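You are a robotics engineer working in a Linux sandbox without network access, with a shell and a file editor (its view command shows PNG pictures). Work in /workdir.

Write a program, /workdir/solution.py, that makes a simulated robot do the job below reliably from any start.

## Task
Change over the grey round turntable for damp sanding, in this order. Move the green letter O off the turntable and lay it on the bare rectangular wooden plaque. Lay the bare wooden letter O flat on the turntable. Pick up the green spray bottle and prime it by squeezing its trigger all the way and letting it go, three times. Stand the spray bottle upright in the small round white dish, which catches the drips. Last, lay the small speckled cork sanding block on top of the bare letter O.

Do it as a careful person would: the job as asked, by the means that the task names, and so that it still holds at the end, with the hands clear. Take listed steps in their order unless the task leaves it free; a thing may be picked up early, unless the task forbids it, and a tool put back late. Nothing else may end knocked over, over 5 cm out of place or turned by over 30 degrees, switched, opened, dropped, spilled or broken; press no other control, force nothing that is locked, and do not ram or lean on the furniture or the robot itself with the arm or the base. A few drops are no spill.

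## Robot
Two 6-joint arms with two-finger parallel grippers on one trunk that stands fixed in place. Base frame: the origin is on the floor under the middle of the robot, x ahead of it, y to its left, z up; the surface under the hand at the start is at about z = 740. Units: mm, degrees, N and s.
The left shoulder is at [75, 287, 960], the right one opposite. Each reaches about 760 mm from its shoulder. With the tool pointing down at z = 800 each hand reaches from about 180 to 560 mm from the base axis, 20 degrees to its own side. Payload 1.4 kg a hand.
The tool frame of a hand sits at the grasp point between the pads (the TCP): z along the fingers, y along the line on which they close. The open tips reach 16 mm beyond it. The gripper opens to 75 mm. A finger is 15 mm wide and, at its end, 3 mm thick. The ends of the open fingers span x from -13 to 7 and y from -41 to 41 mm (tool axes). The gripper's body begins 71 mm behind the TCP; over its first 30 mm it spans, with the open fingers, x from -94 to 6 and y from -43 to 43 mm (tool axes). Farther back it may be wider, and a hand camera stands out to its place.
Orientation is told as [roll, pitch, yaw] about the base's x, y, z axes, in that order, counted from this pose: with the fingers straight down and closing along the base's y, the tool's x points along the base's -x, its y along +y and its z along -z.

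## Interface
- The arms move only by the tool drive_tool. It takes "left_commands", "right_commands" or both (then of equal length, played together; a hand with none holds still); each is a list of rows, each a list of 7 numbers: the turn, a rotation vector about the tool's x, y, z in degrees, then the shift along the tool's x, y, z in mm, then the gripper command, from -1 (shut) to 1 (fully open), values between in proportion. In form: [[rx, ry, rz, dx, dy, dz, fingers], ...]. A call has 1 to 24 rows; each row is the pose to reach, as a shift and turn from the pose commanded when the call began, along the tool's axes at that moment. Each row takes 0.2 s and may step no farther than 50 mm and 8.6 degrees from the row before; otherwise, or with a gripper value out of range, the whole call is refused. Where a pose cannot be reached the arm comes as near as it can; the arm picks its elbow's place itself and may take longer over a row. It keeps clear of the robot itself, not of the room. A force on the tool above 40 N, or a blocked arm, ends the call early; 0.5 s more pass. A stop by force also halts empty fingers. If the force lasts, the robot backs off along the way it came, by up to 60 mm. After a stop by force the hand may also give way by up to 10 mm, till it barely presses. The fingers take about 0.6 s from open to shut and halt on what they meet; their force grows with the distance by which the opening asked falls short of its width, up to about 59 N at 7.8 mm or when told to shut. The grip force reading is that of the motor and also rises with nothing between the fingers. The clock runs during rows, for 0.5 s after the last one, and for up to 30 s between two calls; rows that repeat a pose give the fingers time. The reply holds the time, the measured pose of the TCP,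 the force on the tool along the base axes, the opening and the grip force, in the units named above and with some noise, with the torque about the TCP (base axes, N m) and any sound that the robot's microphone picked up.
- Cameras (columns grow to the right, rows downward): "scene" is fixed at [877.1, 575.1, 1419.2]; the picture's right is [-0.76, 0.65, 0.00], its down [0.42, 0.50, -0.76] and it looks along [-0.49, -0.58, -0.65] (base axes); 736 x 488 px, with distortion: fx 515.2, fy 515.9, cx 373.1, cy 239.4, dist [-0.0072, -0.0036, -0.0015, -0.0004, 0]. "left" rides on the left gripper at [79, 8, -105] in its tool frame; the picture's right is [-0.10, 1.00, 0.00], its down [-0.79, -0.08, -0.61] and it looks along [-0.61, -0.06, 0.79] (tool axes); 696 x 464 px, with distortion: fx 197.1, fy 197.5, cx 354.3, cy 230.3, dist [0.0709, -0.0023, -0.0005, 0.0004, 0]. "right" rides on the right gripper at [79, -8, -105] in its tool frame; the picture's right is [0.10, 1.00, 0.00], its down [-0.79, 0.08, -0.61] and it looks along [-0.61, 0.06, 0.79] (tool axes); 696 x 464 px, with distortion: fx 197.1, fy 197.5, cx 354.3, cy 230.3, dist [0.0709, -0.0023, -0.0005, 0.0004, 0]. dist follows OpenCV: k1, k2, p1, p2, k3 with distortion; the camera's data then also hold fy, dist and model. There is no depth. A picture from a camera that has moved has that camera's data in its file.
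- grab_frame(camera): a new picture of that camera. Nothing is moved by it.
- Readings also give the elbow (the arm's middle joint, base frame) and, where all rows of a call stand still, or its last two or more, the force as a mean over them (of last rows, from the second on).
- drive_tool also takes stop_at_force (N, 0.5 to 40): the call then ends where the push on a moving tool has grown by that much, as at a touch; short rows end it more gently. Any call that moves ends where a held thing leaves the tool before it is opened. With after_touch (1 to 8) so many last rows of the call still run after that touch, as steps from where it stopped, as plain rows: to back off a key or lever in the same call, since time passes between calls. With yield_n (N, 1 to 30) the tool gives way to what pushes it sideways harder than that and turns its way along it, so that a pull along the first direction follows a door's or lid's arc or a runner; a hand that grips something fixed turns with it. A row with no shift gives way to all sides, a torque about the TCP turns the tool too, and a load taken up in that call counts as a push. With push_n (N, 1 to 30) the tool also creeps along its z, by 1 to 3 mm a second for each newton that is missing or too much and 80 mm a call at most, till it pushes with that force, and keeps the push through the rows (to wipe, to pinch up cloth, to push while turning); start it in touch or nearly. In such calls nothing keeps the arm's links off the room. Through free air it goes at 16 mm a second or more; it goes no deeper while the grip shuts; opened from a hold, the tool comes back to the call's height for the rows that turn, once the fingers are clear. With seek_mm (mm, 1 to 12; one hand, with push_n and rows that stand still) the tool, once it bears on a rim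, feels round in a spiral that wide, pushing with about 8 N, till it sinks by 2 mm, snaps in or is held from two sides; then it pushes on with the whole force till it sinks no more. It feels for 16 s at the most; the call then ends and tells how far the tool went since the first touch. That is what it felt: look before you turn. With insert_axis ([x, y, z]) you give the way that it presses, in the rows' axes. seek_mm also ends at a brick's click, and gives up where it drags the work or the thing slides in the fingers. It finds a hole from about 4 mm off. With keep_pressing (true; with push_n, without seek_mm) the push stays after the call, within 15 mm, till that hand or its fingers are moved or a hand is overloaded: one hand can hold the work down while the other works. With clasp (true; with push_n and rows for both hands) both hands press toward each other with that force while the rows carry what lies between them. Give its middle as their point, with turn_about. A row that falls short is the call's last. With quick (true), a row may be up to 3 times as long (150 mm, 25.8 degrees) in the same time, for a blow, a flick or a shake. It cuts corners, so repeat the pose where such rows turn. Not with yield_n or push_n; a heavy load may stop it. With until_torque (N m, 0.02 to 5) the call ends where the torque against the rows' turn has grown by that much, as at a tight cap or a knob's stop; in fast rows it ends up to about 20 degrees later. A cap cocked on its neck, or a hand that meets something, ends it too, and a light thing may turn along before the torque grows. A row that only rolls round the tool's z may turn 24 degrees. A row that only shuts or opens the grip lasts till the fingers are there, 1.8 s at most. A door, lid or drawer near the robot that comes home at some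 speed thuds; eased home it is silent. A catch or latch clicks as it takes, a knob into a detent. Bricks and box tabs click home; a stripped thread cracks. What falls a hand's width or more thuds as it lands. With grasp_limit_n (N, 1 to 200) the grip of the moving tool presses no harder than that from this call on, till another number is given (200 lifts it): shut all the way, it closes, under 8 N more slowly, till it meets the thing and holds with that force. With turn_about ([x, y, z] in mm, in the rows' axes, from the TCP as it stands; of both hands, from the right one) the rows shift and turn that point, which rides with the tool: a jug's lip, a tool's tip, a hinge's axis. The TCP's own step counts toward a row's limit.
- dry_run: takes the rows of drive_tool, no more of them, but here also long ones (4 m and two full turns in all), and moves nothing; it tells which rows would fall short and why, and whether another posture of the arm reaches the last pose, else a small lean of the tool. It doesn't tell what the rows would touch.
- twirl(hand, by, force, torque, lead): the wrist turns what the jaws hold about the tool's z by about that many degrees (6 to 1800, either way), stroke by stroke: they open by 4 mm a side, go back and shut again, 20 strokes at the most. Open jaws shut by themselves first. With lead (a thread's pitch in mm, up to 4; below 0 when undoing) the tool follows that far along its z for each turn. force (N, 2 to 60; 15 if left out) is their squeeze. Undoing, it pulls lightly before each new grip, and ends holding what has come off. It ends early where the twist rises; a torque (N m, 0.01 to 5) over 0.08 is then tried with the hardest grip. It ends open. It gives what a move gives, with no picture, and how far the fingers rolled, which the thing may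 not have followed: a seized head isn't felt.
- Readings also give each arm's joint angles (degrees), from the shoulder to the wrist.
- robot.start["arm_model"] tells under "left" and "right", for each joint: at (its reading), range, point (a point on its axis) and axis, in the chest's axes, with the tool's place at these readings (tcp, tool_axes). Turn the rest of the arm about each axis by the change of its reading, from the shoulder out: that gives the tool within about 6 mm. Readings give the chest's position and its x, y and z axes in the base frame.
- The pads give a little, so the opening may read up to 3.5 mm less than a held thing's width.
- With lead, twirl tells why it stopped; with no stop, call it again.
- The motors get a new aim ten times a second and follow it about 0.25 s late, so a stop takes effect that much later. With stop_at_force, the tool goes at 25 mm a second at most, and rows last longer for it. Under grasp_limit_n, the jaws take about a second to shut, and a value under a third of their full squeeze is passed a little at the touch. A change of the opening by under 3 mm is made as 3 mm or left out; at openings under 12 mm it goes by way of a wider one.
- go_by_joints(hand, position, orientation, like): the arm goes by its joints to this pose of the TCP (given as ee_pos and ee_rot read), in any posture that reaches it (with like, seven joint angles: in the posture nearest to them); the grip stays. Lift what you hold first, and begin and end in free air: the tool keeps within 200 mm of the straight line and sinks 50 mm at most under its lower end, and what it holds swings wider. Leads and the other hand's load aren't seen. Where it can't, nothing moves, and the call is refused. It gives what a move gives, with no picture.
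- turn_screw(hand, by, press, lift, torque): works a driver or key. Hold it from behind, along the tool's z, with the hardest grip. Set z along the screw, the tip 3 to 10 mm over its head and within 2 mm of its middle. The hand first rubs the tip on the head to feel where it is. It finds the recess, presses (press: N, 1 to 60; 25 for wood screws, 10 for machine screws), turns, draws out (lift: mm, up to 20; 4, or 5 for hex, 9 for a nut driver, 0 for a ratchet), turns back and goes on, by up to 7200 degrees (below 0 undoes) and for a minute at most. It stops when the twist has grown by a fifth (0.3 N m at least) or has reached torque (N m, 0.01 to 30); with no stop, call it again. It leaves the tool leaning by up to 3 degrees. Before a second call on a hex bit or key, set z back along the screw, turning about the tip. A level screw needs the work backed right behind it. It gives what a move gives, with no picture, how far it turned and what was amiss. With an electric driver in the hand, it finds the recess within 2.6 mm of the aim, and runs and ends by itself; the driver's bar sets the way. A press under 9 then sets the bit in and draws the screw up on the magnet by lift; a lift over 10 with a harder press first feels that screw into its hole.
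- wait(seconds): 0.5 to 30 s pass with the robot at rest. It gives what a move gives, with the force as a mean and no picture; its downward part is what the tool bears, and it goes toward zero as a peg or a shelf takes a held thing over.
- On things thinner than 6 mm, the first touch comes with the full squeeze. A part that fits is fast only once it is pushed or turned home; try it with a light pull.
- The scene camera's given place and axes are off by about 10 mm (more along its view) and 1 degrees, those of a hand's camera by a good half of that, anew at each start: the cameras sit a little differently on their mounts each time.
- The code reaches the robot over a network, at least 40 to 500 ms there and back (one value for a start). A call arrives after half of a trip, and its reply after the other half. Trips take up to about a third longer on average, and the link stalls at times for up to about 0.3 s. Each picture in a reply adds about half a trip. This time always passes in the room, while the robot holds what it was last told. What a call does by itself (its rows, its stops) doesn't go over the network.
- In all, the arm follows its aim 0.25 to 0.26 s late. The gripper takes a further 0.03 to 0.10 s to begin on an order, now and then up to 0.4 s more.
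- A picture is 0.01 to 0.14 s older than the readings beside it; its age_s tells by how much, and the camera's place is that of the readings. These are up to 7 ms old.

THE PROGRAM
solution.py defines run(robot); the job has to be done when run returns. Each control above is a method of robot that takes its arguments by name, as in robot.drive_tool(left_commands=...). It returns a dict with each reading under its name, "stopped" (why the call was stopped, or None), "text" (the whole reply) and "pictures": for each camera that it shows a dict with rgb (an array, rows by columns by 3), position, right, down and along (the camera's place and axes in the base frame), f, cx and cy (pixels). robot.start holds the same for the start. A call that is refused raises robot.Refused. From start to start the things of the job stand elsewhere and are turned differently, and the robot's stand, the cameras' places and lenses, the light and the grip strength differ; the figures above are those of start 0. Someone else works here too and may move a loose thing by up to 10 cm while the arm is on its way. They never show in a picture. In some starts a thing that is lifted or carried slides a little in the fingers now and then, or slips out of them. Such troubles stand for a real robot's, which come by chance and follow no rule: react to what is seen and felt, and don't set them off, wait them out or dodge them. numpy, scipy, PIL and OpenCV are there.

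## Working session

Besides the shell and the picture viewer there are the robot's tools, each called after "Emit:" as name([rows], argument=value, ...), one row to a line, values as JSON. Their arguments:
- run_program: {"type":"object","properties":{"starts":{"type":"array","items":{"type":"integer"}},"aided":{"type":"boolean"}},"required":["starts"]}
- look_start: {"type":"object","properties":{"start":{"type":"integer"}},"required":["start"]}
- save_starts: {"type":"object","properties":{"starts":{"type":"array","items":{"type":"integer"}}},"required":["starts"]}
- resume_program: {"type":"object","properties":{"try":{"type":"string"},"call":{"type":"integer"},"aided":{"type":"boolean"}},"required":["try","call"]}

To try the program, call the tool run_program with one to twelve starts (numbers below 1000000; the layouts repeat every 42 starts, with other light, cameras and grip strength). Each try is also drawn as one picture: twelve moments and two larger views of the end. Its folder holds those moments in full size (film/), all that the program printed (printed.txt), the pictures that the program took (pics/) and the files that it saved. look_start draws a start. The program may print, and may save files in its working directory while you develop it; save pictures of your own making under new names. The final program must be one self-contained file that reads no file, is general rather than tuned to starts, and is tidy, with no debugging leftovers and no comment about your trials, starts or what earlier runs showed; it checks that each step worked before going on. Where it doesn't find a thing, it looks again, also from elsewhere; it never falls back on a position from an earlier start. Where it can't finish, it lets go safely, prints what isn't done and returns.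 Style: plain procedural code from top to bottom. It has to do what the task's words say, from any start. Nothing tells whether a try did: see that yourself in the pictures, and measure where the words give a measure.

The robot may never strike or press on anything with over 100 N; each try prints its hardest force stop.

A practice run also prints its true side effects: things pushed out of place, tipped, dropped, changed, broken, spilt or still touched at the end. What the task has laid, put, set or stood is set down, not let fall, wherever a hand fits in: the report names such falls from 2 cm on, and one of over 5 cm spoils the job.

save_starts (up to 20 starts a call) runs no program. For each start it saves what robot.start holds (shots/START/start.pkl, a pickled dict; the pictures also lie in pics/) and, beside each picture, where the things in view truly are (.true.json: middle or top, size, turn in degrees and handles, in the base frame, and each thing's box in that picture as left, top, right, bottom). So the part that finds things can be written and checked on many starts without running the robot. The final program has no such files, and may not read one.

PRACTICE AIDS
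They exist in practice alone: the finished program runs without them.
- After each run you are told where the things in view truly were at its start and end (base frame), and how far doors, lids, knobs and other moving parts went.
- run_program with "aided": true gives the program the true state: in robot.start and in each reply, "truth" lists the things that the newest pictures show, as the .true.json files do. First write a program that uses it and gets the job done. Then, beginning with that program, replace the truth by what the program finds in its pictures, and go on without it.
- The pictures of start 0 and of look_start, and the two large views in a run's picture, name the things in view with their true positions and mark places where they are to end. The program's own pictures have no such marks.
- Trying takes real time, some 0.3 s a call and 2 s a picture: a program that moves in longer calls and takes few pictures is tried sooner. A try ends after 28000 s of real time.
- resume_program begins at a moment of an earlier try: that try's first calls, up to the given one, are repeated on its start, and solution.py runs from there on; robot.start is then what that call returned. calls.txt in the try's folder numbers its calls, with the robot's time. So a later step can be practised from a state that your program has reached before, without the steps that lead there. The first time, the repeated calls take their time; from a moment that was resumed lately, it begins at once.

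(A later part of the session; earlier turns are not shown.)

View /tmp/a.png

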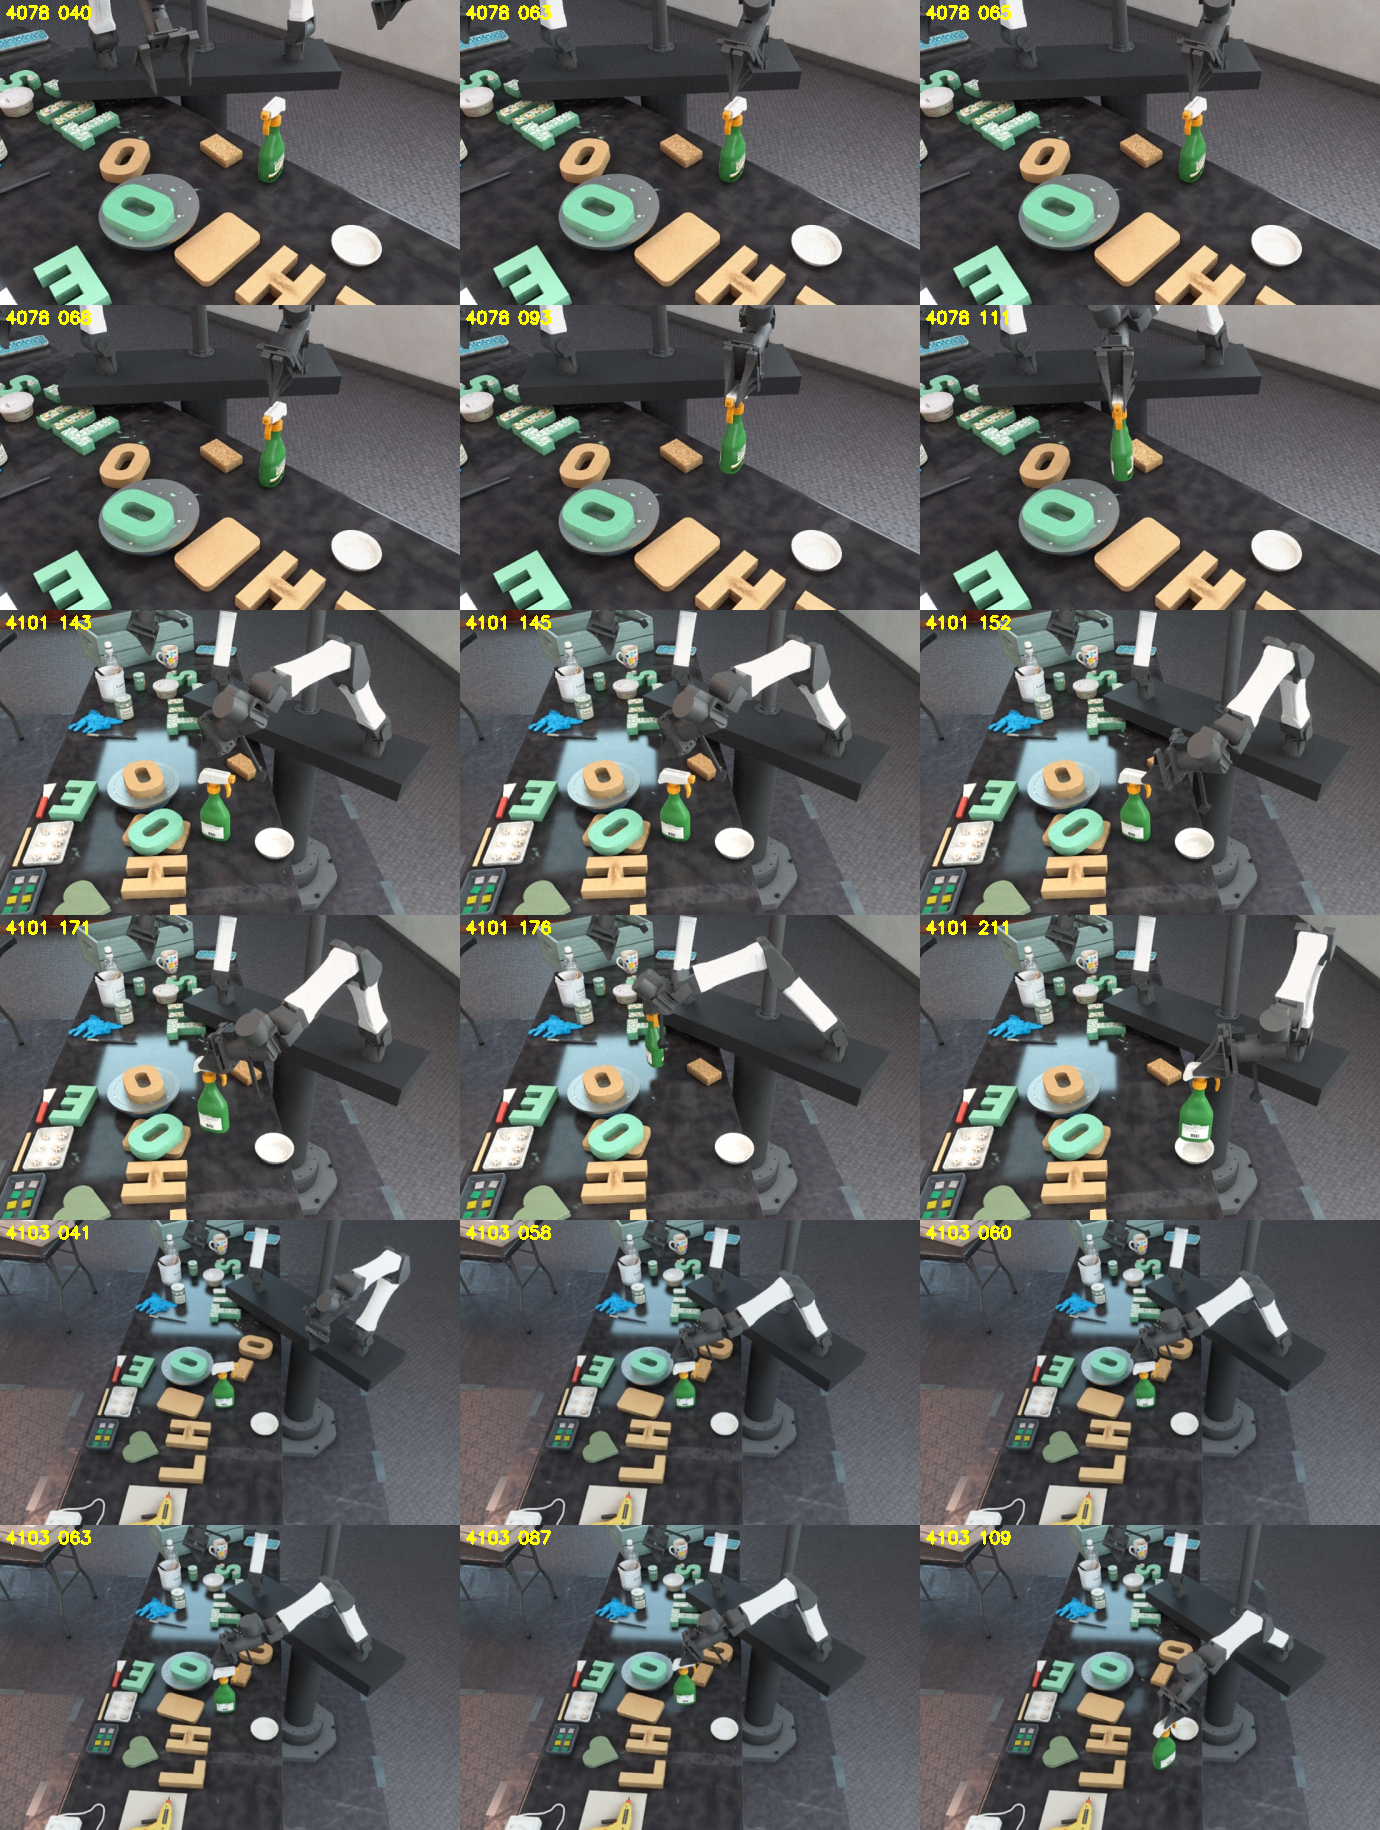

